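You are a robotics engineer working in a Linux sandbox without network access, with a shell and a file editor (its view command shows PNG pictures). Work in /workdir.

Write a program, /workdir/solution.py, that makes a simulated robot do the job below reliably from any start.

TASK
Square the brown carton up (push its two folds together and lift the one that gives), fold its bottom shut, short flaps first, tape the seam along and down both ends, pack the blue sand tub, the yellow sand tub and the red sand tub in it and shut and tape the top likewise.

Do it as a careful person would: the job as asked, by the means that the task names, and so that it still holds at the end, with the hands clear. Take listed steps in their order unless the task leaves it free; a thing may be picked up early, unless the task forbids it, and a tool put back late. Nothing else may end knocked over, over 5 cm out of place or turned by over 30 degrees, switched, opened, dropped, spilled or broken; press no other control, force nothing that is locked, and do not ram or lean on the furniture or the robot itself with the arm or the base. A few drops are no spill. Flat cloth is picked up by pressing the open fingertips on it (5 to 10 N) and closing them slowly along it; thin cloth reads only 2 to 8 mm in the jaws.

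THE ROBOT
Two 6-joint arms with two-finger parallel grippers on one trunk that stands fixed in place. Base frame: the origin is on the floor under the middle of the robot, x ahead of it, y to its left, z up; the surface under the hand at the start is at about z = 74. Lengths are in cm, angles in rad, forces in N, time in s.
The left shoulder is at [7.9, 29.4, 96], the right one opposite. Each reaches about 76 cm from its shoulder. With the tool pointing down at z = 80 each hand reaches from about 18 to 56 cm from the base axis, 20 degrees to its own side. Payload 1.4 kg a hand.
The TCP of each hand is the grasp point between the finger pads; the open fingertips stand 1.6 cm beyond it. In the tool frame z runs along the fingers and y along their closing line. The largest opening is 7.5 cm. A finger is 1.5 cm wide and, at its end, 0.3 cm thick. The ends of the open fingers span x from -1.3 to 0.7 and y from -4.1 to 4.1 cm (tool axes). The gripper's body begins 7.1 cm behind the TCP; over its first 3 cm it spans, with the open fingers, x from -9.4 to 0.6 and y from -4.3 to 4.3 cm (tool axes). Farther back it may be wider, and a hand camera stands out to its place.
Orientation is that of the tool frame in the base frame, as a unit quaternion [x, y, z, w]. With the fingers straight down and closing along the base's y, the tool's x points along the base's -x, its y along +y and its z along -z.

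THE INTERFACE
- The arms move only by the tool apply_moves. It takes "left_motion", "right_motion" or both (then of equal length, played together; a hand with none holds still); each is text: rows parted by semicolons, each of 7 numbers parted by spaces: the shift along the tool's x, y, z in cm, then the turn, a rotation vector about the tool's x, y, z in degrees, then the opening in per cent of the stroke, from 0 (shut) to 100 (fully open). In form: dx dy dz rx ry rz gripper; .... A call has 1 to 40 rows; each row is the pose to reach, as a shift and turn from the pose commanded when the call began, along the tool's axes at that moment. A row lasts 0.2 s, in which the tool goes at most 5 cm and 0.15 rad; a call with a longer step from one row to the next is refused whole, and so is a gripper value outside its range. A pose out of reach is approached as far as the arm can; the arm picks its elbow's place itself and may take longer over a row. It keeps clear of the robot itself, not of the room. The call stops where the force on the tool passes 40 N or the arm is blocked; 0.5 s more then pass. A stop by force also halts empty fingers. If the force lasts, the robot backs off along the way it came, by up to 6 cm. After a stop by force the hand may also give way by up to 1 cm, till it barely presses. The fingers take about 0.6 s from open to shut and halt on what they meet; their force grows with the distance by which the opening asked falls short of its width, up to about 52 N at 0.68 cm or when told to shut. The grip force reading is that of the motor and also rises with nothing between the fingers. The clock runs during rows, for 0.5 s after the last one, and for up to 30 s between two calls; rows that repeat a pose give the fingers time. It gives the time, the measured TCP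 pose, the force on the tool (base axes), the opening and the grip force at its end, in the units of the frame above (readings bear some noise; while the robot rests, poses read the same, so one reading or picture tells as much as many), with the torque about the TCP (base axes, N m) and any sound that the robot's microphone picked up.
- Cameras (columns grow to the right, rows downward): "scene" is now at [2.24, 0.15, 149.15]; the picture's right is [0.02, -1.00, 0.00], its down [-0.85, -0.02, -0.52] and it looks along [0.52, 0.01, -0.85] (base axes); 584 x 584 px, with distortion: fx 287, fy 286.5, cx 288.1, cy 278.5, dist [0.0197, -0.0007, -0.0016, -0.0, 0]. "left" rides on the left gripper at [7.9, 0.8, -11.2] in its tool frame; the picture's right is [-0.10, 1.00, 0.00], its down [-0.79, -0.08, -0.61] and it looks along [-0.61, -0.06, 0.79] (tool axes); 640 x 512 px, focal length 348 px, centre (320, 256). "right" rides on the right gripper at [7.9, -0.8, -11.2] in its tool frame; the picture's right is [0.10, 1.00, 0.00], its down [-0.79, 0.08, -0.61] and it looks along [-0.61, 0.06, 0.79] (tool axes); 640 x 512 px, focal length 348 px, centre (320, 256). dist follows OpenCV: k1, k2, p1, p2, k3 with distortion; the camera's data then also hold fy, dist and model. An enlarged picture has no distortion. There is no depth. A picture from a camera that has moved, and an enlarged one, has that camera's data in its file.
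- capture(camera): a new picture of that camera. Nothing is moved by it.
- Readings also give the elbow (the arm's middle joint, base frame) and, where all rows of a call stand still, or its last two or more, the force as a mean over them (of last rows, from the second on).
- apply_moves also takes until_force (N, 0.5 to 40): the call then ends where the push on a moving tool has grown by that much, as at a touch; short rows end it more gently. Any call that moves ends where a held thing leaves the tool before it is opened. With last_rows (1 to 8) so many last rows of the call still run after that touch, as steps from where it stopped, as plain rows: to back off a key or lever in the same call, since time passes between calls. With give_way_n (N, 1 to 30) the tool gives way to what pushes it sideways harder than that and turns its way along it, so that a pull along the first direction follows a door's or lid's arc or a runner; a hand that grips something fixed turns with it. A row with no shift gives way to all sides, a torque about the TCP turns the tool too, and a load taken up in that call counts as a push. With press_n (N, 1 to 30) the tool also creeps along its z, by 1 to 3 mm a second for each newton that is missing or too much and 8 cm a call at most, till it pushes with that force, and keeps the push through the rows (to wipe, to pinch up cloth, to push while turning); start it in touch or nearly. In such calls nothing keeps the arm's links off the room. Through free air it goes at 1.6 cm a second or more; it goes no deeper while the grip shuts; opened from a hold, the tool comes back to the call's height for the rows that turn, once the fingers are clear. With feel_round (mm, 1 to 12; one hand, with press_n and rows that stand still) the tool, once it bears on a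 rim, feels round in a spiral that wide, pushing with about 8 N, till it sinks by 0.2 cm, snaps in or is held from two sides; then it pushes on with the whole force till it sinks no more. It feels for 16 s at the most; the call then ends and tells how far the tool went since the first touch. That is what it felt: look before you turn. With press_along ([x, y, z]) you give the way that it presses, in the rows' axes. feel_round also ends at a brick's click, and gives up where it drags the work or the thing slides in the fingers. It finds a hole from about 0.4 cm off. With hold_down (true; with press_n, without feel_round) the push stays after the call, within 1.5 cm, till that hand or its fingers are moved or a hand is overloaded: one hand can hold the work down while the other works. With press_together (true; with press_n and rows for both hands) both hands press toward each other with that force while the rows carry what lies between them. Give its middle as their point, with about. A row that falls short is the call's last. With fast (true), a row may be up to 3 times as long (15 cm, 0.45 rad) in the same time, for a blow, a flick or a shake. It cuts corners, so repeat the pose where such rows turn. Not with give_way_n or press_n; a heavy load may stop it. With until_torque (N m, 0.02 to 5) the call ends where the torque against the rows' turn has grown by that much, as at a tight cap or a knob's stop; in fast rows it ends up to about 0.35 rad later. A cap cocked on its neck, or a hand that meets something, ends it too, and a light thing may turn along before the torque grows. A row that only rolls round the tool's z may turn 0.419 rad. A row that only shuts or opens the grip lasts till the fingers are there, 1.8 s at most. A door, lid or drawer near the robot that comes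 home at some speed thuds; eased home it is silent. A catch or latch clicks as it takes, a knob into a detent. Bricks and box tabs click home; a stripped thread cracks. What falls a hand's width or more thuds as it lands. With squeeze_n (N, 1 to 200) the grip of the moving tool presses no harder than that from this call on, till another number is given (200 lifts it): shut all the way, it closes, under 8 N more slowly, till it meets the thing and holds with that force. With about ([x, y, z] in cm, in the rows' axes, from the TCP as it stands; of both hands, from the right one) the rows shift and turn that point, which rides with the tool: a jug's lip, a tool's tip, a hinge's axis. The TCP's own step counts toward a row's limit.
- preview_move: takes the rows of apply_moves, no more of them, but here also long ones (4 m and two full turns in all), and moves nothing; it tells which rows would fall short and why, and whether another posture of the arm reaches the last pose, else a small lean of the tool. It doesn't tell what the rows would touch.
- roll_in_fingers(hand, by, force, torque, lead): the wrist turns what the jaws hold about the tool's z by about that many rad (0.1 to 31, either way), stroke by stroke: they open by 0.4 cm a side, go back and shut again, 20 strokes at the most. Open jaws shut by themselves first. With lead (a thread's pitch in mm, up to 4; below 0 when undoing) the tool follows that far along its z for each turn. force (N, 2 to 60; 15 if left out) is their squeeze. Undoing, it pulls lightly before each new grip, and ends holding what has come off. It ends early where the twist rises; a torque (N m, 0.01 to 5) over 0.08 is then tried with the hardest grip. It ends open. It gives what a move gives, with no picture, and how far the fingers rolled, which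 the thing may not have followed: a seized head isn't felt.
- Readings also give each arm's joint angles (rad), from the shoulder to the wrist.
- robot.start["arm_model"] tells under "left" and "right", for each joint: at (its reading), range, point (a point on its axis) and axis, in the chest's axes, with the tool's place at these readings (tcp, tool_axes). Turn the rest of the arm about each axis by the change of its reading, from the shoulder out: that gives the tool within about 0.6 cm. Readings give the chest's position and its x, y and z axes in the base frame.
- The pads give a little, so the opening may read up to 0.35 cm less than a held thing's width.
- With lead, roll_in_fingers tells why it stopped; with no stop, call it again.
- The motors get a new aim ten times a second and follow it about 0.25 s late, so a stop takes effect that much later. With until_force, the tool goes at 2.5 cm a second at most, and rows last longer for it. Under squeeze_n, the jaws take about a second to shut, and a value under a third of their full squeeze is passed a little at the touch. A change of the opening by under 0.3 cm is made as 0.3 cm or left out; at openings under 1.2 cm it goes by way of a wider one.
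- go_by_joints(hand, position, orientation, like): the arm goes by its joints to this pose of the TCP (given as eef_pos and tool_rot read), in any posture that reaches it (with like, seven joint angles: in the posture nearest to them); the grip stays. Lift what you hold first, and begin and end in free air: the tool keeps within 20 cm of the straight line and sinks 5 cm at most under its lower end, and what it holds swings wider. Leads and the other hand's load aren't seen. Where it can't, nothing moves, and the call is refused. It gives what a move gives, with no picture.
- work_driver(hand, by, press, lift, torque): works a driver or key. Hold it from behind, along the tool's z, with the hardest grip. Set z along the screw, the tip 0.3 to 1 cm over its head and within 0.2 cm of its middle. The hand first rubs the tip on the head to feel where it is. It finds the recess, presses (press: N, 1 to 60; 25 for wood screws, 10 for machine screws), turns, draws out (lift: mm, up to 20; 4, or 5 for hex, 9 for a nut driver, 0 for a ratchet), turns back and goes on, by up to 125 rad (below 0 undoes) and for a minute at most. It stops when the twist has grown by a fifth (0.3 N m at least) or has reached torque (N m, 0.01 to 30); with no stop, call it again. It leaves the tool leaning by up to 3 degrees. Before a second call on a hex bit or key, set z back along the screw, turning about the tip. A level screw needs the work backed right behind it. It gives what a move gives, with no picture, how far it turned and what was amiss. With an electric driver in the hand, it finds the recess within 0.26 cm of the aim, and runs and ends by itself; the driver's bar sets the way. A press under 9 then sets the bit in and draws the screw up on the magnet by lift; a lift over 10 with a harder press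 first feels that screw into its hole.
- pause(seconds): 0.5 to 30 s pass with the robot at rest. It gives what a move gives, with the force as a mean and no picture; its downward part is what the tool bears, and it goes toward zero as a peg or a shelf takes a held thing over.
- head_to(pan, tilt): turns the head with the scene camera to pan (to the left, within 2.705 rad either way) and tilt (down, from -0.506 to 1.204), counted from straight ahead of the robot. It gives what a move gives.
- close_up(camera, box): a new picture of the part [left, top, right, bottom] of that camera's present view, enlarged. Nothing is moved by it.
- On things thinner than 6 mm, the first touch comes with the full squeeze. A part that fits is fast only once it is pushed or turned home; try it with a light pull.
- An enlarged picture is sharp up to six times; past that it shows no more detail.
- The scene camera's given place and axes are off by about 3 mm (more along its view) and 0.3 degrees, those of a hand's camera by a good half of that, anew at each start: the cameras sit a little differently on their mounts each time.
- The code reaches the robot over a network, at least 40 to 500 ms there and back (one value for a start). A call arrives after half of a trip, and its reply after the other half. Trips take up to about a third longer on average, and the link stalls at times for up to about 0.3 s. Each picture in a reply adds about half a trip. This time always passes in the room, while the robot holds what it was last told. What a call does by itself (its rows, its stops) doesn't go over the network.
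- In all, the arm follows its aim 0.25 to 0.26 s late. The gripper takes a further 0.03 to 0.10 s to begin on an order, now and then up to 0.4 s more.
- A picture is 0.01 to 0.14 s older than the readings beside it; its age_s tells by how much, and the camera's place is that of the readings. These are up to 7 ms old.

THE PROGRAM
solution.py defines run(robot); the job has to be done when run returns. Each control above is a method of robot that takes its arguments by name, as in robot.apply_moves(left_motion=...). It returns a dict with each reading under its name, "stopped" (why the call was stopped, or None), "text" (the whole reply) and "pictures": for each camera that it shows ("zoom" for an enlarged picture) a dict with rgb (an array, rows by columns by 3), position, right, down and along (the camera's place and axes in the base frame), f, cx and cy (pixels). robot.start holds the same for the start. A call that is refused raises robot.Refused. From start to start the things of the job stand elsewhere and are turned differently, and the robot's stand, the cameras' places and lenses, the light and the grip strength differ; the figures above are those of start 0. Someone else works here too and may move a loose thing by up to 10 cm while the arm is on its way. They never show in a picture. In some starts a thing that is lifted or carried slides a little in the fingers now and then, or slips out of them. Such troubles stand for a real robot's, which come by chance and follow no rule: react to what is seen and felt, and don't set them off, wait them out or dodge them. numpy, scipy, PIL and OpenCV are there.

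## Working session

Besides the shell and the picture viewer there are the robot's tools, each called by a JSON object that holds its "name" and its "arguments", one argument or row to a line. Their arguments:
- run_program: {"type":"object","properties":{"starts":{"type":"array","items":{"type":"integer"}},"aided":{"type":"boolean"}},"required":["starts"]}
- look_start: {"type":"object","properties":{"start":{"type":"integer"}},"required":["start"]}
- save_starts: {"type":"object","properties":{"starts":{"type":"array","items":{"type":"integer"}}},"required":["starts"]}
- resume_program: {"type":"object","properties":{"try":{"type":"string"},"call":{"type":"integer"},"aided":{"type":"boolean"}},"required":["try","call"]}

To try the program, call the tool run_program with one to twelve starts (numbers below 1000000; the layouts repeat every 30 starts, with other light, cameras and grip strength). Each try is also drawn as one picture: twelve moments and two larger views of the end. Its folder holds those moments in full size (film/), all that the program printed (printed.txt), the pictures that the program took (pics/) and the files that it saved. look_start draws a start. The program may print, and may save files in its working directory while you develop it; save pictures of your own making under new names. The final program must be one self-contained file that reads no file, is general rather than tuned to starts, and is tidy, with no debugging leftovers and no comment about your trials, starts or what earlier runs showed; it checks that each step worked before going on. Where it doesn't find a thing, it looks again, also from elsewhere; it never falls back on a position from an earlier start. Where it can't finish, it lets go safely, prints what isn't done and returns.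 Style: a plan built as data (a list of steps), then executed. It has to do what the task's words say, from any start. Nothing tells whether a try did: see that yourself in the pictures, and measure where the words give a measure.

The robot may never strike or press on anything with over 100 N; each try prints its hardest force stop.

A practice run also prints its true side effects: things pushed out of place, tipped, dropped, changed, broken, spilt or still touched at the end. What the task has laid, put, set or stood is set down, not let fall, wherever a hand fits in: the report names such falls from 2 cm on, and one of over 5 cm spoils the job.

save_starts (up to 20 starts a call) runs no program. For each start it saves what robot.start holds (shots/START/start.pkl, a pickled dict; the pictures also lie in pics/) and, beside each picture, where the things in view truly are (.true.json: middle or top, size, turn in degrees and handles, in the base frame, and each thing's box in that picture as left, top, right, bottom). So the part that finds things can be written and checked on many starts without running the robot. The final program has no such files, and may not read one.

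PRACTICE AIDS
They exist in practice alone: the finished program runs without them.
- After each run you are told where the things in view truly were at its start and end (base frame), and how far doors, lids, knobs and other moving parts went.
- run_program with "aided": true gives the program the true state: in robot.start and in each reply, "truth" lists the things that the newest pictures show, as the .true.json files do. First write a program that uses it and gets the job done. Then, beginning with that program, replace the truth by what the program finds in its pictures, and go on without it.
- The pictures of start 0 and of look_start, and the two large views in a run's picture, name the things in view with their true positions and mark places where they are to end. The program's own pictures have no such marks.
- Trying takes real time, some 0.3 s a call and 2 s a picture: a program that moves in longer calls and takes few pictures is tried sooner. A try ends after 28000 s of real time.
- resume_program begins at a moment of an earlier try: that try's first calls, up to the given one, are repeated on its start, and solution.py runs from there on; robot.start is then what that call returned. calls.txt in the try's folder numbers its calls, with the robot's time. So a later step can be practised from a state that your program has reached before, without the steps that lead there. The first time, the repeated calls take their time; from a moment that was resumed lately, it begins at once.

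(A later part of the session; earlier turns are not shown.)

```bash
cd /workdir && cat src/dev.py src/b_things.py src/d_carton.py src/t_truth.py src/z_dev.py dev/mk.sh tmp/e.py
```

```text
# ---------------------------------------------------------------- DEV
import pickle, os, sys, traceback
LOG = open('log.txt', 'a', buffering=1) if __name__ != 'lib' else sys.stdout
TRUTH = {}
DEV = dict(quiet=0, time=0, margin=9)
CAL28 = dict(left=[0.2,0.1,-0.2,6.8,-0.5,0.6,2.3,0,-0.6], right=[0.5,-0.3,1.3,1.6,1.3,-3,1,-0.1,0.3])


def log(*a):
    print(*a, file=LOG)


def dev_start(start):
    if 'arm_model' not in start:
        start = dict(start, arm_model=ARM0)
        start.setdefault('chest position', [0, 0, 96])
    return start


def dev_read(rig, r):
    DEV['time'] = r.get('time', DEV['time']); DEV['rig'] = rig
    for x in r.get('truth') or []:
        TRUTH[x['name']] = x


def dev_row(arm, q, margin):
    DEV['margin'] = min(DEV['margin'], margin)


def f1(v):
    return '(' + ' '.join('%.1f' % x for x in v) + ')'


def dev_moved(rig, part, r):
    extra = [l for l in r['text'].split('\n') if l and not l.startswith(('time', 'left_', 'right_', 'chest', 'head', 'left joints', 'right joints', 'truth'))]
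    if not DEV['quiet'] or r['stopped'] or any(not e.startswith('heard') for e in extra):
        log('t%.0f' % r['time'], *['%s %s e%s%s w%.1f' % (a.name[0], f1(a.goal()), f1(a.at() - a.goal()), ' F' + f1(a.force) if a.force.any() else '', a.width) for a in part], r['stopped'] or '', *extra)


def angles():
    ab = lambda n: ''.join(w[0].upper() if w == 'back' else w[0] for w in n.split()[2:])
    c = TRUTH.get('brown carton', {})
    log('   ANG', ' '.join('%s=%.0f' % (ab(n), t['now']) for n, t in sorted(TRUTH.items()) if 'now' in t), c.get('centre'), c.get('yaw'), c.get('tilt'))


def mark(job, name):
    rig = job.rig
    log('MARK', name, DEV['time'])
    st = dict(job={k: v for k, v in job.__dict__.items() if k != 'rig'}, blocks=rig.blocks, truth=TRUTH,
              arms={h: {k: getattr(a, k) for k in 'dq dp point weight weight_at held command aim grip force q'.split()} for h, a in rig.arms.items()})
    def plain(x):
        if isinstance(x, dict): return {k: plain(v) for k, v in x.items()}
        if isinstance(x, View): return None
        if isinstance(x, tuple) and hasattr(x, '_fields'): return ('NT', type(x).__name__, [plain(v) for v in x])
        if isinstance(x, list): return [plain(v) for v in x]
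        return x
    with open('state_%s.pkl' % name, 'wb') as f:
        pickle.dump((DEV['time'], pickle.dumps(plain(st))), f)


def resume(job):
    if 'RESUME' not in globals():
        return None
    def rich(x):
        if isinstance(x, dict): return {k: rich(v) for k, v in x.items()}
        if isinstance(x, tuple) and len(x) == 3 and isinstance(x[0], str) and x[0] == 'NT': return globals()[x[1]](*[rich(v) for v in x[2]])
        if isinstance(x, list): return [rich(v) for v in x]
        return x
    st = rich(pickle.loads(RESUME))
    job.__dict__.update(st['job']); job.rig.blocks = st['blocks']
    for h, d in st['arms'].items():
        job.rig.arms[h].__dict__.update(d)
    job.rig.look()
    return RESUME_AT


ARM0 = {'left': {'at': [0.32498, 0.30177, 0.0, 1.58598, 1.25926, 1.56957, 0.32655], 'range': [[-2.58309, 3.01942], [-1.53589, 2.05949], [0.0, 0.0], [0.03491, 3.05433], [-1.53589, 1.53589], [0.03491, 3.10669], [-2.05949, 2.05949]], 'point': [[6.0, 30.0, -4.09], [7.89, 29.36, 0.0], [7.89, 29.36, 0.0], [15.33, 26.85, 25.21], [39.16, 18.82, 23.27], [42.87, 17.58, 15.85], [39.11, 18.84, 12.34]], 'axis': [[0.0, 0.0, -1.0], [0.3194, 0.9476, 0.0], [0.0, 0.0, 0.0], [0.3194, 0.9476, 0.0], [0.3194, 0.9476, 0.0], [0.9476, -0.3193, -0.0055], [0.0055, -0.0006, 1.0]], 'slides': [False, False, False, False, False, False, False], 'tcp': [34.63, 18.84, -0.74], 'tool_axes': [[-1.0, -0.0014, 0.0055], [-0.0014, 1.0, 0.0006], [-0.0055, 0.0006, -1.0]]}, 'right': {'at': [0.59376, 0.36722, 0.0, 1.49767, 1.27531, 1.56678, 0.59446], 'range': [[-2.58309, 3.01942], [-1.53589, 2.05949], [0.0, 0.0], [0.03491, 3.05433], [-1.53589, 1.53589], [0.03491, 3.10669], [-2.05949, 2.05949]], 'point': [[6.0, -30.0, -4.09], [7.66, -28.88, 0.0], [7.66, -28.88, 0.0], [15.51, -23.58, 24.64], [36.39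, -9.48, 23.28], [39.67, -7.27, 15.89], [36.39, -9.47, 12.35]], 'axis': [[0.0, 0.0, 1.0], [-0.5595, 0.8288, 0.0], [0.0, 0.0, 0.0], [-0.5595, 0.8288, 0.0], [-0.5595, 0.8288, 0.0], [-0.8288, -0.5595, -0.0015], [-0.001, 0.0042, -1.0]], 'slides': [False, False, False, False, False, False, False], 'tcp': [31.98, -9.41, -0.74], 'tool_axes': [[-1.0, 0.0007, 0.001], [0.0007, 1.0, 0.0042], [-0.001, 0.0042, -1.0]]}}


# ---------------------------------------------------------------- the things

HALF_LENGTH, HALF_WIDTH, HALF_HEIGHT, FLAP, BOARD = 11.0, 7.5, 5.05, 7.5, 0.35
END, SIDE = HALF_LENGTH + BOARD, HALF_WIDTH + BOARD


class Box(namedtuple('Box', 'centre yaw')):
    """The squared carton. s runs along its seam to the left, n across it away from the robot."""

    @property
    def s(self):
        return toward(self.yaw)

    @property
    def n(self):
        return toward(self.yaw - 90)

    @property
    def rim(self):
        return self.centre + HALF_HEIGHT * Z

    def block(self, above, near=SIDE, far=SIDE):
        """The room that it takes, with flaps that stand so high above its rim."""
        top = self.rim[2] + above
        return Block(level(self.centre + (far - near) / 2 * self.n, (top + TABLE) / 2), self.yaw,
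                     vec(END, (near + far) / 2, (top - TABLE) / 2))


Gun = namedtuple('Gun', 'hub yaw')
Gun.__doc__ = "The tape gun lying on its side: the middle of its roll, and the heading from its handle to its head."

# Places on the gun, from the middle of its roll: toward its head, to its left, and up.
HANDLE = vec(-10.5, -1.8, -0.3)
ROLLER = vec(10.4, -6.1, 0)
GUN_MIDDLE = vec(-1, -1, 0)
GUN_WEIGHT = 4.5
GUN_HEIGHT = TABLE + 2.9
ROLLER_RADIUS = 1.2
GUN_BALLS = np.array([[3 * cos(a), 3 * sin(a), 0, 2.9] for a in range(0, 360, 45)]
                     + [[f, -1.8, 0, 1.9] for f in (-8, -11, -14, -17.5)] + [[*ROLLER, 2.7], [6.5, -4, 0, 2.8]])


def gun_block(gun):
    return Block(level(gun.hub + turn(Z, gun.yaw) @ vec(-3.8, -0.95, 0), GUN_HEIGHT), gun.yaw, vec(15.4, 6.4, 2.9))


# ---------------------------------------------------------------- handling the carton

PARKING = dict(left=Way(vec(22, 42, 97), lean(35, 20)), right=Way(vec(20, -50, 97), lean(-45, 10)))


def park(job, *hands):
    """Take the hands out of the scene camera's view of the work."""
    for hand in hands or HANDS:
        arm = job.rig.arms[hand]
        arm.point = TIP
        if norm(arm.goal() - PARKING[hand].p) > 1:
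            job.rig.travel(arm, PARKING[hand])


def square(job):
    """Hold the flat carton down, push its right fold toward the left one and lift it.

    The creases spring back, so the walls are taken well past upright.
    """
    rig = job.rig
    flat = see_flat(job)
    O, s, n = flat.centre, flat.s, flat.n
    rig.blocks['carton'] = Block(O - 7.5 * s, flat.yaw, vec(18.5, 12.6, 1.3))
    R_left = turn(s, -40) @ lean(flat.yaw - 180)
    R_right = turn(n, 40) @ turn(s, -15) @ lean(flat.yaw - 90)
    rig.left.point, rig.right.point = TIP, vec(0, -3.75, 1.6)
    pin, fold = O - 1.5 * s - 14.5 * n, O - 27.2 * s - 3 * n
    rig.travel(rig.left, Way(pin + 6 * Z, R_left, 0))
    rig.travel(rig.right, Way(fold + 6 * Z, R_right, 100))
    rig.move(left=Way(pin - 0.5 * Z), right=Way(fold - 0.3 * Z), step=1.5)
    pin = level(pin, rig.left.at()[2])
    rig.move(left=Way(pin + 0.7 * Z), step=1.5)
    pin = pin + 2.8 * n
    rig.move(left=Way(pin + 0.6 * Z), step=0.7)
    rig.move(left=Way(pin + 0.3 * Z, force=-10 * Z))
    rig.move(right=Way(fold + 1.7 * s + 0.3 * Z, force=4 * s), step=0.7)
    hinge = O - HALF_LENGTH * s + 0.5 * Z - 3 * n
    rig.right.point = vec(0, -3.75, 1.2)

    def arc(angle, radius, push):
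        out = sin(angle) * Z - cos(angle) * s
        return Way(hinge + radius * out, force=-push * out * max(0, 1 - angle / 90))

    rig.move(right=[arc(a, 14.5, 4) for a in range(5, 91, 5)] + [arc(a, 13.5, 4) for a in range(95, 138, 6)], step=1.5)
    angles()  #DEV
    rig.wait(6)
    rig.move(right=[arc(a, 13.5, 0) for a in range(130, 65, -10)])
    rig.move(left=[Way(force=NO_PUSH), Way(pin - 5 * n + 6 * Z)], right=Way(rig.right.goal() + 4 * Z - 4 * s))
    rig.blocks['carton'] = Block(O, flat.yaw, vec(12.5, 12.6, 15.8))
    park(job)


def stand(job):
    """Pinch the upper bottom flap of the lying carton and tumble it onto its top flaps."""
    rig, arm = job.rig, job.rig.right
    box = see_box(job)
    rig.blocks['carton'] = Block(level(box.centre, TABLE), box.yaw, vec(12, 12.6, 15.8))
    hinge = box.centre - HALF_HEIGHT * box.n + (HALF_WIDTH + BOARD / 2) * Z
    arm.point = TCP

    def pinch(hinge, tilt, yaw, grip=None):
        R = lean(yaw - 90, tilt, 90)
        return Way(hinge - 5.5 * R[:, 2], R, grip)

    take = pinch(hinge, 60, box.yaw)
    before = hinge - 6 * box.n + Z
    rig.travel(arm, Way(before - 6 * box.n + 2 * Z, take.R, 100))
    rig.move(right=[Way(before), take], step=2)
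    rig.move(right=Way(grip=0), hold=1)
    pivot = job.bench - SIDE * X

    def tumbled(angle):
        return pivot + (15.5 * sin(angle) - 17.75 * cos(angle)) * X + (17.75 * sin(angle) + 15.5 * cos(angle)) * Z

    rig.move(right=[pinch(hinge + 6 * Z, 60, box.yaw), pinch(tumbled(55) + 3 * Z - 2 * X, 20, 90)], step=2)
    rig.move(right=[pinch(tumbled(a) - 0.3 * Z - 2 * X, tilt, 90) for a, tilt in ((55, 20), (65, 20), (75, 20), (83, 22), (90, 25))]
             + [pinch(tumbled(90), 25, 90)], step=1.5)
    rig.move(right=Way(grip=60), hold=1)
    rig.move(right=Way(arm.goal() - 6 * arm.aim[1][:, 2]))
    rig.blocks['carton'] = Box(job.bench + 12.65 * Z, 90).block(FLAP)
    park(job, 'right')


def on_flap(box, inward, angle, radius, off):
    """A point on the flap that folds toward inward: so far from its crease, and so far off its outer face."""
    long = abs(inward @ box.n) > 0.5
    crease = box.rim - (HALF_WIDTH + BOARD / 2) * inward if long else box.rim - BOARD * Z - (HALF_LENGTH + BOARD / 2) * inward
    return crease + radius * (sin(angle) * inward + cos(angle) * Z) + off * (sin(angle) * Z - cos(angle) * inward)


def folding_push(inward, angle, radius, stiffness, lag=0):
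    """The push that a crease of this stiffness (N m / rad) takes; it yields from about 52 degrees on."""
    size = stiffness * math.radians(np.clip(angle, 0, 52)) / radius * 100
    return size * (cos(angle - lag) * inward - sin(angle - lag) * Z)


def spread(job):
    """Bend both long flaps outward, so that the short ones can pass between them."""
    rig = job.rig
    box = see_box(job)
    rig.blocks['carton'] = box.block(FLAP)
    s, n = box.s, box.n
    rig.left.point, rig.right.point = TCP, TIP
    R_right = lean(box.yaw - 35, 38)

    def pinch(angle, radius=6.0, grip=0):
        return Way(on_flap(box, n, angle, radius, 0) + 6.5 * s, turn(s, angle) @ lean(box.yaw - 180, 48), grip)

    def tip(angle, radius=6.0):
        return Way(on_flap(box, -n, angle, radius, -0.6) + 5 * s, R_right, 0)

    rig.travel(rig.left, pinch(-10, 12, 50))
    rig.move(left=[pinch(0, 9, 50), pinch(0, 6, 50), pinch(0)], hold=1, step=2)
    rig.travel(rig.right, tip(22, 11))
    rig.move(right=tip(25, 6.5), step=2.5)
    sweep = range(10, -36, -5)
    rig.move(left=[pinch(min(0, a)) for a in sweep], right=[tip(a) for a in sweep], step=1, hold=6)
    rig.move(left=[pinch(-20), pinch(-8), pinch(-8)], right=[tip(-20), tip(20), tip(20, 10.5)], step=2)
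    rig.move(left=[pinch(-8, 6, 50), pinch(-8, 6, 50), pinch(-10, 11, 50)], step=2)
    rig.blocks['carton'] = box.block(FLAP, SIDE + 1.5, SIDE + 1.5)
    park(job)


def fold_short_flaps(job):
    """Push both short flaps in at once, well past shut, so that they stay down."""
    rig = job.rig
    box = see_box(job)
    rig.blocks['carton'] = box.block(FLAP, SIDE + 1.5, SIDE + 1.5)
    inward = dict(left=-box.s, right=box.s)
    first = dict(left=lean(box.yaw - 155, 42), right=lean(box.yaw - 35, 40))
    last = dict(left=lean(box.yaw - 135, 40), right=lean(box.yaw - 45, 28))

    def tips(*poses):
        return {hand: [Way(on_flap(box, inward[hand], angle, radius, 0.8), blend(first[hand], last[hand], np.clip((angle - 50) / 60, 0, 1)),
                           0, folding_push(inward[hand], angle, radius, stiffness)) for angle, radius, stiffness in poses]
                for hand in HANDS}

    for hand, (way,) in tips((-15, 11, 0)).items():
        rig.arms[hand].point = TIP
        rig.travel(rig.arms[hand], way)
    rig.move(**tips((-20, 6.6, 0)))
    rig.move(**tips(*[(a, 6.2, 0.4) for a in (*range(0, 131, 10), 138)]), step=1)
    angles()  #DEV
    rig.wait(8)
    rig.move(**tips((110, 6.2, 0.2), (85, 6.2, 0), (30, 7, 0), (10, 10, 0)))
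    park(job)


def fold_long_flaps(job):
    """Push both long flaps in at once and keep them shut till their creases have set."""
    rig = job.rig
    box = see_box(job)
    rig.blocks['carton'] = box.block(FLAP, SIDE + 1.5, SIDE + 1.5)
    inward = dict(left=box.n, right=-box.n)
    R = dict(left=lean(box.yaw - 155, 52, -30), right=lean(box.yaw - 30, 49, -60))

    def tip(hand, angle, radius=6.2, stiffness=0.66):
        return Way(on_flap(box, inward[hand], angle, radius, 0.7) + 5 * box.s, R[hand], 0,
                   folding_push(inward[hand], angle, radius, stiffness, 15))

    outside = dict(left=-35, right=-24)
    for hand in HANDS:
        rig.arms[hand].point = TIP
        rig.travel(rig.arms[hand], tip(hand, outside[hand] + 6, 11.5))
    rig.move(**{hand: tip(hand, outside[hand], 6.5) for hand in HANDS})
    rig.move(**{hand: [tip(hand, a) for a in (*range(-10, 91, 10), 95)] for hand in HANDS}, step=1)
    angles()  #DEV
    for _ in range(3):
        rig.wait(30)
    rig.move(**{hand: [tip(hand, 70, 6.2, 0.3), tip(hand, 45, 6.2, 0), tip(hand, 20, 7.5, 0), tip(hand, 10, 11, 0)] for hand in HANDS})
    rig.blocks['carton'] = box.block(5.5)
    park(job)


def carry(job, route, splay, squeeze=4.5):
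    """Squeeze the carton's end walls between the hands and take it along a route.

    The route lists the carton's centre, its yaw and the pitch of the right hand about the seam.
    The right hand's two fingertips set the carton's pitch; the left hand's one is a pivot.
    """
    rig = job.rig
    rig.left.point, rig.right.point = TIP, vec(0.7, 0, 1.6)

    def hands(centre, yaw, pitch, gap=0.0, push=0.0, back=0.0):
        s = toward(yaw)
        R_left = lean(yaw - 170, 45, -90)
        R_right = turn(s, -pitch) @ frame(sin(splay) * s - cos(splay) * Z, toward(yaw - 90))
        return (Way(centre + (END + 0.35 + gap) * s - back * R_left[:, 2], R_left, 0, -push * s),
                Way(centre - (END + gap) * s - back * R_right[:, 2], R_right, 65, push * s))

    def go(*poses, **pace):
        rig.move(*map(list, zip(*poses)), **pace)

    centre, yaw, pitch = route[0]
    for arm, way in zip(rig.arms.values(), hands(centre, yaw, max(pitch, 10), 2.5, 0, 8)):
        rig.travel(arm, way)
    go(hands(*route[0], 2.5), hands(*route[0]), hands(*route[0], 0, squeeze), step=1.5, hold=2)
    angles(); rig.zoom(centre, 22)  #DEV
    for a, b in zip(route, route[1:]):
        count = max(1, int(max(abs(b[1] - a[1]), abs(b[2] - a[2])) / 8))
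        go(*[hands(*(x + (y - x) * k / count for x, y in zip(a, b)), 0, squeeze) for k in range(1, count + 1)], step=1.5, swing=0.08)
        angles()  #DEV
    rig.zoom(route[-1][0], 22)  #DEV
    centre, yaw, pitch = route[-1]
    go(hands(*route[-1]), hands(*route[-1], 2.5), hands(centre, yaw, min(pitch, 65), 2.5, 0, 8), step=2)


TAPING_YAW = 128


def turn_for_taping(job):
    """Turn the carton so that the arms work on opposite sides of its seam."""
    box = see_box(job)
    job.rig.blocks['carton'] = box.block(5.5)
    goal = Box(level(job.taping, box.centre[2]), TAPING_YAW)
    carry(job, [(box.centre, box.yaw, 45), (box.centre + Z, box.yaw, 45),
                (goal.centre + Z, goal.yaw, 45), (goal.centre - 0.2 * Z, goal.yaw, 45)], splay=18)
    job.rig.blocks['carton'] = goal.block(5.5)
    park(job)


def carton_truth(job):
    for k in [k for k in TRUTH if 'carton' in k]: del TRUTH[k]
    job.rig.look()
    T = TRUTH
    g = lambda n: T.get('brown carton' + n)
    w = -unit(next(t['axis'] for n, t in T.items() if n.endswith('wall')))
    u = unit(next(vec(*g(n)['axis']) * k for n, k in ((' front bottom flap', -1), (' back bottom flap', 1), (' front top flap', 1), (' back top flap', -1)) if g(n)))
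    n = np.cross(u, w)
    a = next(t['now'] if 'back' not in k else 180 - t['now'] for k, t in T.items() if k.endswith('wall'))
    d = cos(a) * u + sin(a) * n
    C = vec(*g('')['centre']) + 0.175 * n + 7.5 * d if g('') else vec(*g(' back wall')['centre']) - 0.175 * n - 7.5 * d
    s = u * np.sign(u[1])
    log('CARTON', f1(C), 'yaw %.0f' % heading(s), 'w', f1(w), a)
    angles()
    return C, heading(s), a


def see_flat(job):
    C, yaw, a = carton_truth(job)
    return Box(level(C + 7.5 * toward(yaw), TABLE), yaw)


def see_box(job):
    C, yaw, a = carton_truth(job)
    return Box(C, yaw)


def see_gun(job):
    job.rig.look()
    t = TRUTH['red tape gun']
    return Gun(vec(*t['centre']) + turn(Z, t['yaw']) @ vec(3.8, 0.95, 0), t['yaw'])


def see_tub(job, colour):
    job.rig.look()
    return vec(*TRUTH[colour + ' sand tub']['centre'])


def survey(job):
    rig = job.rig
    for h, a in rig.arms.items():
        a.dq, a.dp = np.radians(CAL28[h][:6]), vec(*CAL28[h][6:9])
        rig.settle(a)
    job.edge, job.tray = 35.0, vec(53.5, 9, TABLE)
    job.bench = vec(46, -23, TABLE)
    job.taping = vec(48, -22, TABLE)
    rig.blocks['table'] = Block(vec(job.edge + 50, 0, TABLE - 10), 0, vec(50, 120, 10))
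    rig.blocks['back'] = Block(vec(job.edge + 58, 0, TABLE), 0, vec(20, 120, 60))
    rig.blocks['tray'] = Block(job.tray, 0, vec(9.5, 9.5, 4.6))
    park(job)
    rig.face(-0.35, 0.95)
    job.gun_home = job.gun = see_gun(job)
    rig.blocks['gun'] = gun_block(job.gun)


class Job:
    def __init__(self, robot):
        self.rig = Rig(robot)


def run(robot):
    job = Job(robot)
    at = resume(job)
    names = [n for n, f in STEPS]
    try:
        for n, f in STEPS[names.index(at) + 1 if at in names else 0:]:
            log('==', n)
            f(job)
            mark(job, n)
            if n == STOP: break
    except Trouble as e:
        log('TROUBLE', e, [(f.name, f.lineno) for f in traceback.extract_tb(e.__traceback__)][1:])
        if DEV.get('dry'): raise
    try:
        job.rig.look(); angles(); job.rig.zoom(job.bench + 8 * Z, 24)
    except Exception as e:
        log(repr(e))
#!/bin/bash
# usage: [R=018:mark] [N=lines] dev/mk.sh extra files...   (dev build + dry run)
cd /workdir; cat src/a_base.py src/dev.py src/b_things.py src/d_carton.py src/e_*.py src/t_truth.py src/z_dev.py "$@" > solution.py 2>/dev/null
if [ -n "$R" ]; then python3 - "$R" <<'P'
import sys,glob,pickle
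t,m=sys.argv[1].split(':')
d=sorted(glob.glob('runs/%s*'%t))[0]
tm,st=pickle.load(open('%s/state_%s.pkl'%(d,m),'rb'))
calls=[l.split() for l in open(d+'/calls.txt') if l.split() and l.split()[0].isdigit()]
c=[int(l[0]) for l in calls if float(l[1])<=tm+0.051][-1]
open('solution.py','a').write('\nRESUME = %r\nRESUME_AT = %r\n'%(st,m))
print('resume try',d[5:],'call',c)
P
fi
python3 -m py_compile solution.py
./py dev/dry.py 2>&1 | cut -c1-200 | tail -${N:-2}
STEPS = [('survey', survey), ('square', square), ('stand', stand), ('spread', spread), ('short', fold_short_flaps), ('long', fold_long_flaps), ('turn', turn_for_taping)]
STOP = None
```

```bash
cd /workdir && cat tmp/g.py tmp/t.py tmp/k.py; cat dev/dry.py dev/z.sh dev/sol.py; ls runs | tr '\n' ' '; cat runs/037*/log.txt
```

```text
def gun_truth(b):
    t = b.truth['red tape gun']
    Rg = turn(Z, t['yaw'])
    return vec(*t['centre']) + Rg @ vec(3.8, 0.95, 0), Rg


def grasp(beta, flip):
    return frame(vec(math.sin(math.radians(beta)), 0, -math.cos(math.radians(beta))), Y * (-1 if flip else 1))


GRIP = vec(-9.5, -1.8, -0.3)
ROLLER = vec(10.4, -6.1, 0)


def upright(s, th):
    t = math.radians(th)
    f = -Z * math.cos(t) + s * math.sin(t)
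    l = -Z * math.sin(t) - s * math.cos(t)
    return np.column_stack([f, l, np.cross(f, l)])


def take_gun(b, p, Rg, G):
    R = Rg @ G; P = p + Rg @ GRIP
    b.move(right=b.jpath('right', P - 9 * R[:, 2], R, 70))
    b.move(right=(P, R), step=2)
    b.move(right=(P, R, 0), hold=2)
    b.load['right'] = (4.5, G.T @ (vec(-1, -1, 0) - GRIP))
    b.move(right=(P + 3 * Z, R), step=1)


def lay_gun(b, p, Rg, G):
    R = Rg @ G; P = p + Rg @ GRIP
    b.move(right=(P + 3 * Z, R))
    b.move(right=(P + 0.3 * Z, R), step=1)
    b.load['right'] = None
    b.move(right=(P, R), step=1)
    b.move(right=(P, R, 70), hold=2)
    b.move(right=(P - 9 * R[:, 2], R))
G1 = grasp(20, 1)


def gun_pose(c, s, th):
    Rg = upright(s, th)
    return c + Rg @ (GRIP - ROLLER), Rg @ G1


def fetch_gun(b):
    b.look()
    p, Rg = gun_truth(b)
    G = grasp(15, 0)
    take_gun(b, p, Rg, G)
    R2 = turn(Z, 55); p2 = vec(47, -59, 76.9 + GRIP[2]) - R2 @ GRIP
    lay_gun(b, p2, R2, G)
    b.move(right=(b.aim['right'][0] + 4 * Z,))
    take_gun(b, p2, R2, G1)
    b.move(right=(b.aim['right'][0] + vec(-6, 2, 6),))


def hold_flaps(b, T, u, n, F=10):
    R = lean(heading(n) - 80, 47)
    P = T - 4.5 * u
    b.move(left=b.jpath('left', at(P + 8 * Z, R, TIP), R, 75))
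    b.move(left=[(at(P + 4.3 * Z, R, TIP), R, 75), (at(P + 2.5 * Z, R, TIP), R, 55, -0.5 * F * Z), (at(P + 0.6 * Z, R, TIP), R, 40, -F * Z)], step=1); b.angles()


def swing(b, c1, R1, n=6):
    p0, R0 = b.aim['right']
    arm = G1.T @ (ROLLER - GRIP)
    c0, rv = p0 + R0 @ arm, rotvec(R0.T @ R1)
    Rs = [R0 @ Rot.from_rotvec(rv * i / n).as_matrix() for i in range(1, n + 1)]
    return [(c0 + (c1 - c0) * (i + 1) / n - R @ arm, R) for i, R in enumerate(Rs)]


def heard(r):
    return ''.join(l[6:] for l in r['text'].split('\n') if l.startswith('heard:'))


def quiet(f, *a, **k):
    global log
    keep, log = log, lambda *a: None
    try:
        return f(*a, **k)
    finally:
        log = keep


def roller(b):
    p, R = b.pose('right')
    return p + R @ b.point['right']
def box_truth(b):
    C, u, w, n, a = carton_truth(b)
    s = unit(vec(*u[:2], 0))
    return C, s * np.sign(s[1])


def carry(b, C, way, F=4.5, al=25):
    EDGE = vec(0.7, 0, 1.6)
    b.point = dict(left=TIP, right=EDGE)
    def hands(C, hd, phi, gap=0.0, F=0.0, back=0.0):
        s = vec(*cs(hd), 0)
        RR = turn(s, -phi) @ frame(cs(al)[1] * s - cs(al)[0] * Z, np.cross(s, Z))
        RL = lean(hd - 170, 45, -90)
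        return dict(left=(at(C + (11.7 + gap) * s, RL, TIP + back * Z), RL, 0, -F * s), right=(at(C - (11.35 + gap) * s, RR, EDGE + back * Z), RR, 65, F * s))
    def go(*L, **k):
        b.move(**{h: [x[h] for x in L] for h in HANDS}, **k)
    _, hd, phi = way[0]
    top = hands(C, hd, max(phi, 10), 2.5, 0, 9)
    for h in HANDS:
        b.move(**{h: b.jpath(h, *top[h][:3])})
    go(hands(C, hd, phi, 2.5), hands(C, hd, phi, 0), hands(C, hd, phi, 0, F), step=1.5, hold=2); b.angles()
    b.zoom(C, 22)
    for a, c in zip(way, way[1:]):
        k = max(1, int(max(abs(c[1] - a[1]), abs(c[2] - a[2])) / 8))
        go(*[hands(*(x + (y - x) * i / k for x, y in zip(a, c)), 0, F) for i in range(1, k + 1)], step=1.5, ang=0.08); b.angles()
    b.zoom(way[-1][0], 22)
    C, hd, phi = way[-1]
    go(hands(C, hd, phi, 0), hands(C, hd, phi, 2.5), hands(C, hd, phi, 2.5, 0, 10), step=2); b.angles()
    b.point = {h: np.zeros(3) for h in HANDS}
import sys,os,pickle,time,traceback
import numpy as np
from scipy.spatial.transform import Rotation as Rot
os.makedirs('/tmp/dry',exist_ok=True); os.chdir('/tmp/dry')
g={'__name__':'lib'}; exec(compile(open('/workdir/solution.py').read(),'solution.py','exec'),g)
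HANDS=g['HANDS']; vec=g['vec']; Z=g['Z']; Box=g['Box']
class Fake:
    class Refused(Exception): pass
    def __init__(s):
        s.start=pickle.load(open('/workdir/shots/28/start.pkl','rb'))
        s.now=dict(s.start); s.now['stopped']=None; s.now['text']=''
        s.kin={h:g['Arm'](h,s.start['arm_model'][h],vec(0,0,96)) for h in HANDS}
        s.q={h:s.kin[h].q0.copy() for h in HANDS}
        s.cmd={h:s.kin[h].chain(s.q[h])[:2] for h in HANDS}
        s.gap=99; s.rows={h:[] for h in HANDS}; s.true={}
    def put(s,h,p,R,q):
        s.q[h]=q; s.cmd[h]=(p,R); s.now[h+'_eef_pos']=p; s.now[h+'_tool_rot']=Rot.from_matrix(R).as_quat(); s.now[h+'_joint angles']=np.insert(q,2,0)
    def apply_moves(s,**k):
        rows={h:[np.array(r.split(),float) for r in k[h+'_motion'].split(';')] for h in HANDS if h+'_motion' in k}
        base=dict(s.cmd); n=len(next(iter(rows.values()))); arms=g['DEV']['rig'].arms; worst=99
        for i in range(n):
            for h in rows:
                r=rows[h][i]; p0,R0=base[h]; prev=s.cmd[h]
                p=p0+R0@r[:3]; R=R0@Rot.from_rotvec(np.radians(r[3:6])).as_matrix()
                assert np.linalg.norm(p-prev[0])<=5.001 and np.linalg.norm(g['rotvec'](prev[1].T@R))<=.1501,'step'
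                s.put(h,p,R,s.kin[h].ik(p,R,s.q[h])[0]); s.now[h+'_width']=round(max(r[6]*.075,g['DEV'].get('width',{}).get(h,0)),2)
            if s.rows:
                for h in rows: s.true[h]=s.rows[h].pop(0)
            worst=min(worst,g['ball_gap'](*[arms[h].balls(s.true.get(h,s.q[h])) for h in HANDS]))
        if worst<3: print('   arms gap %.1f'%worst)
        s.gap=min(s.gap,worst)
        s.now['time']+=n*.2+.5
        return dict(s.now,text='heard: rip')
    def pause(s,seconds): s.now['time']+=seconds; return dict(s.now)
    def capture(s,camera): return dict(s.now,pictures={camera:s.start['pictures'][camera]})
    def close_up(s,camera,box): return dict(s.now,pictures={'zoom':s.start['pictures'][camera]})
    def head_to(s,**k): return dict(s.now)
r=Fake()
dr=g['dev_row']
g['dev_row']=lambda a,q,m:(dr(a,q,m),r.rows[a.name].append(q))
if 'RESUME' in g:
    st=pickle.loads(g['RESUME'])
    for h in HANDS:
        a=st['arms'][h]; r.put(h,*a['command'],r.kin[h].ik(*a['command'],a['q'])[0])
    r.start=dict(r.now,pictures=r.start['pictures'])
def see_box(job):
    b=job.rig.blocks['carton']
    if hasattr(job,'box'): return job.box
    if abs(b.half[2]-15.8)<.01: return Box(g['level'](b.centre,81.85),b.yaw)
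    return Box(g['level'](b.centre,86.65),b.yaw)
g.update(see_flat=lambda job:Box(vec(51.5,-16,74),90),see_box=see_box,see_gun=lambda job:getattr(job,'gun',None) or g['Gun'](vec(59.7,-52.6,76.9),5),angles=lambda:0,mark=lambda j,n:print('   margin %.2f'%g['DEV']['margin']) or g['DEV'].update(margin=9),
  see_tub=lambda job,c:dict(blue=vec(49.5,13.7,76.5),yellow=vec(52.3,4.3,76.5),red=vec(58.5,12,76.5))[c])
g['DEV']['dry']=True
t=time.time()
try: g['run'](r); print('DRY OK arms gap %.1f'%r.gap,'time',round(r.now['time']),'cpu %.1f'%(time.time()-t))
except Exception as e: print('DRY FAIL',repr(e),[(f.name,f.lineno) for f in traceback.extract_tb(e.__traceback__)][1:])
#!/bin/bash
cd /workdir; D=$(ls -d runs/* | tail -1); echo $D; date; cut -c1-${2:-200} $D/log.txt | tail -${1:-80}
./py dev/mont.py tmp/m.png ${3:-4} ${4:-400} $D/pics/*zoom.png
import sys,pickle,itertools
g={'__name__':'lib'}
exec(compile(open('/workdir/solution.py').read(),'solution.py','exec'),g)
globals().update({k:v for k,v in g.items() if not k.startswith('__')})
np.set_printoptions(precision=2,suppress=True,linewidth=200)
def arms():
    A={h:Arm(h,ARM0[h],vec(0,0,96)) for h in HANDS}
    for a in A.values(): a.q=a.q0; a.grip=0
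    return A
def cloud(b,long=0,short=90):
    P=[]
    for i,t,w,a in ((b.n,b.s,10.7,long),(-b.n,b.s,10.7,long),(b.s,b.n,7.2,short),(-b.s,b.n,7.2,short)):
        for x in np.linspace(-w,w,15):
            P+=[on_flap(b,i,a,r,0)+x*t for r in (0,2,4,6,7.5)]+[on_flap(b,i,0,r,0)+x*t for r in (-2.5,-5,-8)]
    return np.c_[P,np.full(len(P),0.2)]
002_start1 004_start0 005_start0 006_start28 007_start0 007_start1 007_start10 007_start11 007_start2 007_start3 007_start4 007_start5 007_start6 007_start7 007_start8 007_start9 008_start28 009_start28 009_start3 009_start5 010_start28 011_start28 012_start28 013_start28 014_start28 015_start28 016_start28 017_start28 018_start28 019_start28 020_start28 021_start28 022_start28 023_start28 024_start28 025_start28 026_start28 027_start28 028_start28 029_start28 030_start28 031_start28 032_start28 033_start28 034_start28 035_start28 036_start28 037_start28 == survey
t3 l (22.0 42.0 97.0) e(0.0 -0.0 0.0) w7.5 
t9 r (20.0 -50.0 97.0) e(0.0 0.0 -0.1) w7.5 
MARK survey 10.6
== square
CARTON (51.5 -23.5 74.6) yaw 90 w (1.0 -0.0 -0.0) 2.0
   ANG Bbf=0 Bw=178 [51.5, -16.0, 74.2] -90.0 0
t20 l (37.0 -17.5 80.0) e(0.1 0.0 0.1) w0.0 
t25 r (48.5 -43.2 80.0) e(0.1 -0.1 0.0) w7.5 
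t27 l (37.0 -17.5 73.5) e(0.1 -0.3 1.0) w0.0 r (48.5 -43.2 73.7) e(0.2 -0.3 0.9) w7.5 
t28 l (37.0 -17.5 75.2) e(0.0 0.2 -0.4) w0.0 
t30 l (39.8 -17.5 75.1) e(-0.1 -0.2 0.2) w0.0 
t32 l (39.8 -17.5 74.8) e(-0.8 -0.3 -0.7) F(0.0 0.0 -10.0) w0.0 
t34 r (48.5 -41.5 74.3) e(-0.7 1.9 0.2) F(0.0 4.0 0.0) w7.5 
t42 r (48.5 -17.1 83.7) e(0.1 0.1 0.4) w7.5 
   ANG Bbf=0 Btf=0 Bw=178 fbf=-0 ftf=0 lbf=0 ltf=0 lw=2 [52.6, -13.2, 74.2] -94.0 0
t50 r (48.5 -31.6 87.2) e(-0.0 0.1 0.0) w7.5 
t53 l (34.8 -17.5 80.5) e(0.1 -0.5 0.2) w0.0 r (48.5 -35.6 91.2) e(-0.0 0.1 0.1) w7.5 
t62 l (31.3 37.7 104.3) e(0.1 -0.0 0.1) w0.0 
t65 l (22.0 42.0 97.0) e(-0.0 -0.0 0.0) w0.0 
t69 r (20.0 -50.0 97.0) e(0.2 0.0 -0.1) w7.5 
MARK square 68.7
== stand
CARTON (52.1 -20.7 74.6) yaw 85 w (1.0 -0.1 -0.0) 2.0
   ANG Bbf=0 Bw=178 [52.7, -13.2, 74.2] -94.0 0
UNREACHABLE travel right [ 35.1 -19.3  85.3] [ 0.5   0.09  3.05 -1.03  2.05  1.95] -0.028
TROUBLE the right hand cannot reach its place [('stand', 592), ('travel', 374)]
   ANG Bbf=0 Bw=178 [52.7, -13.2, 74.2] -94.0 0
```

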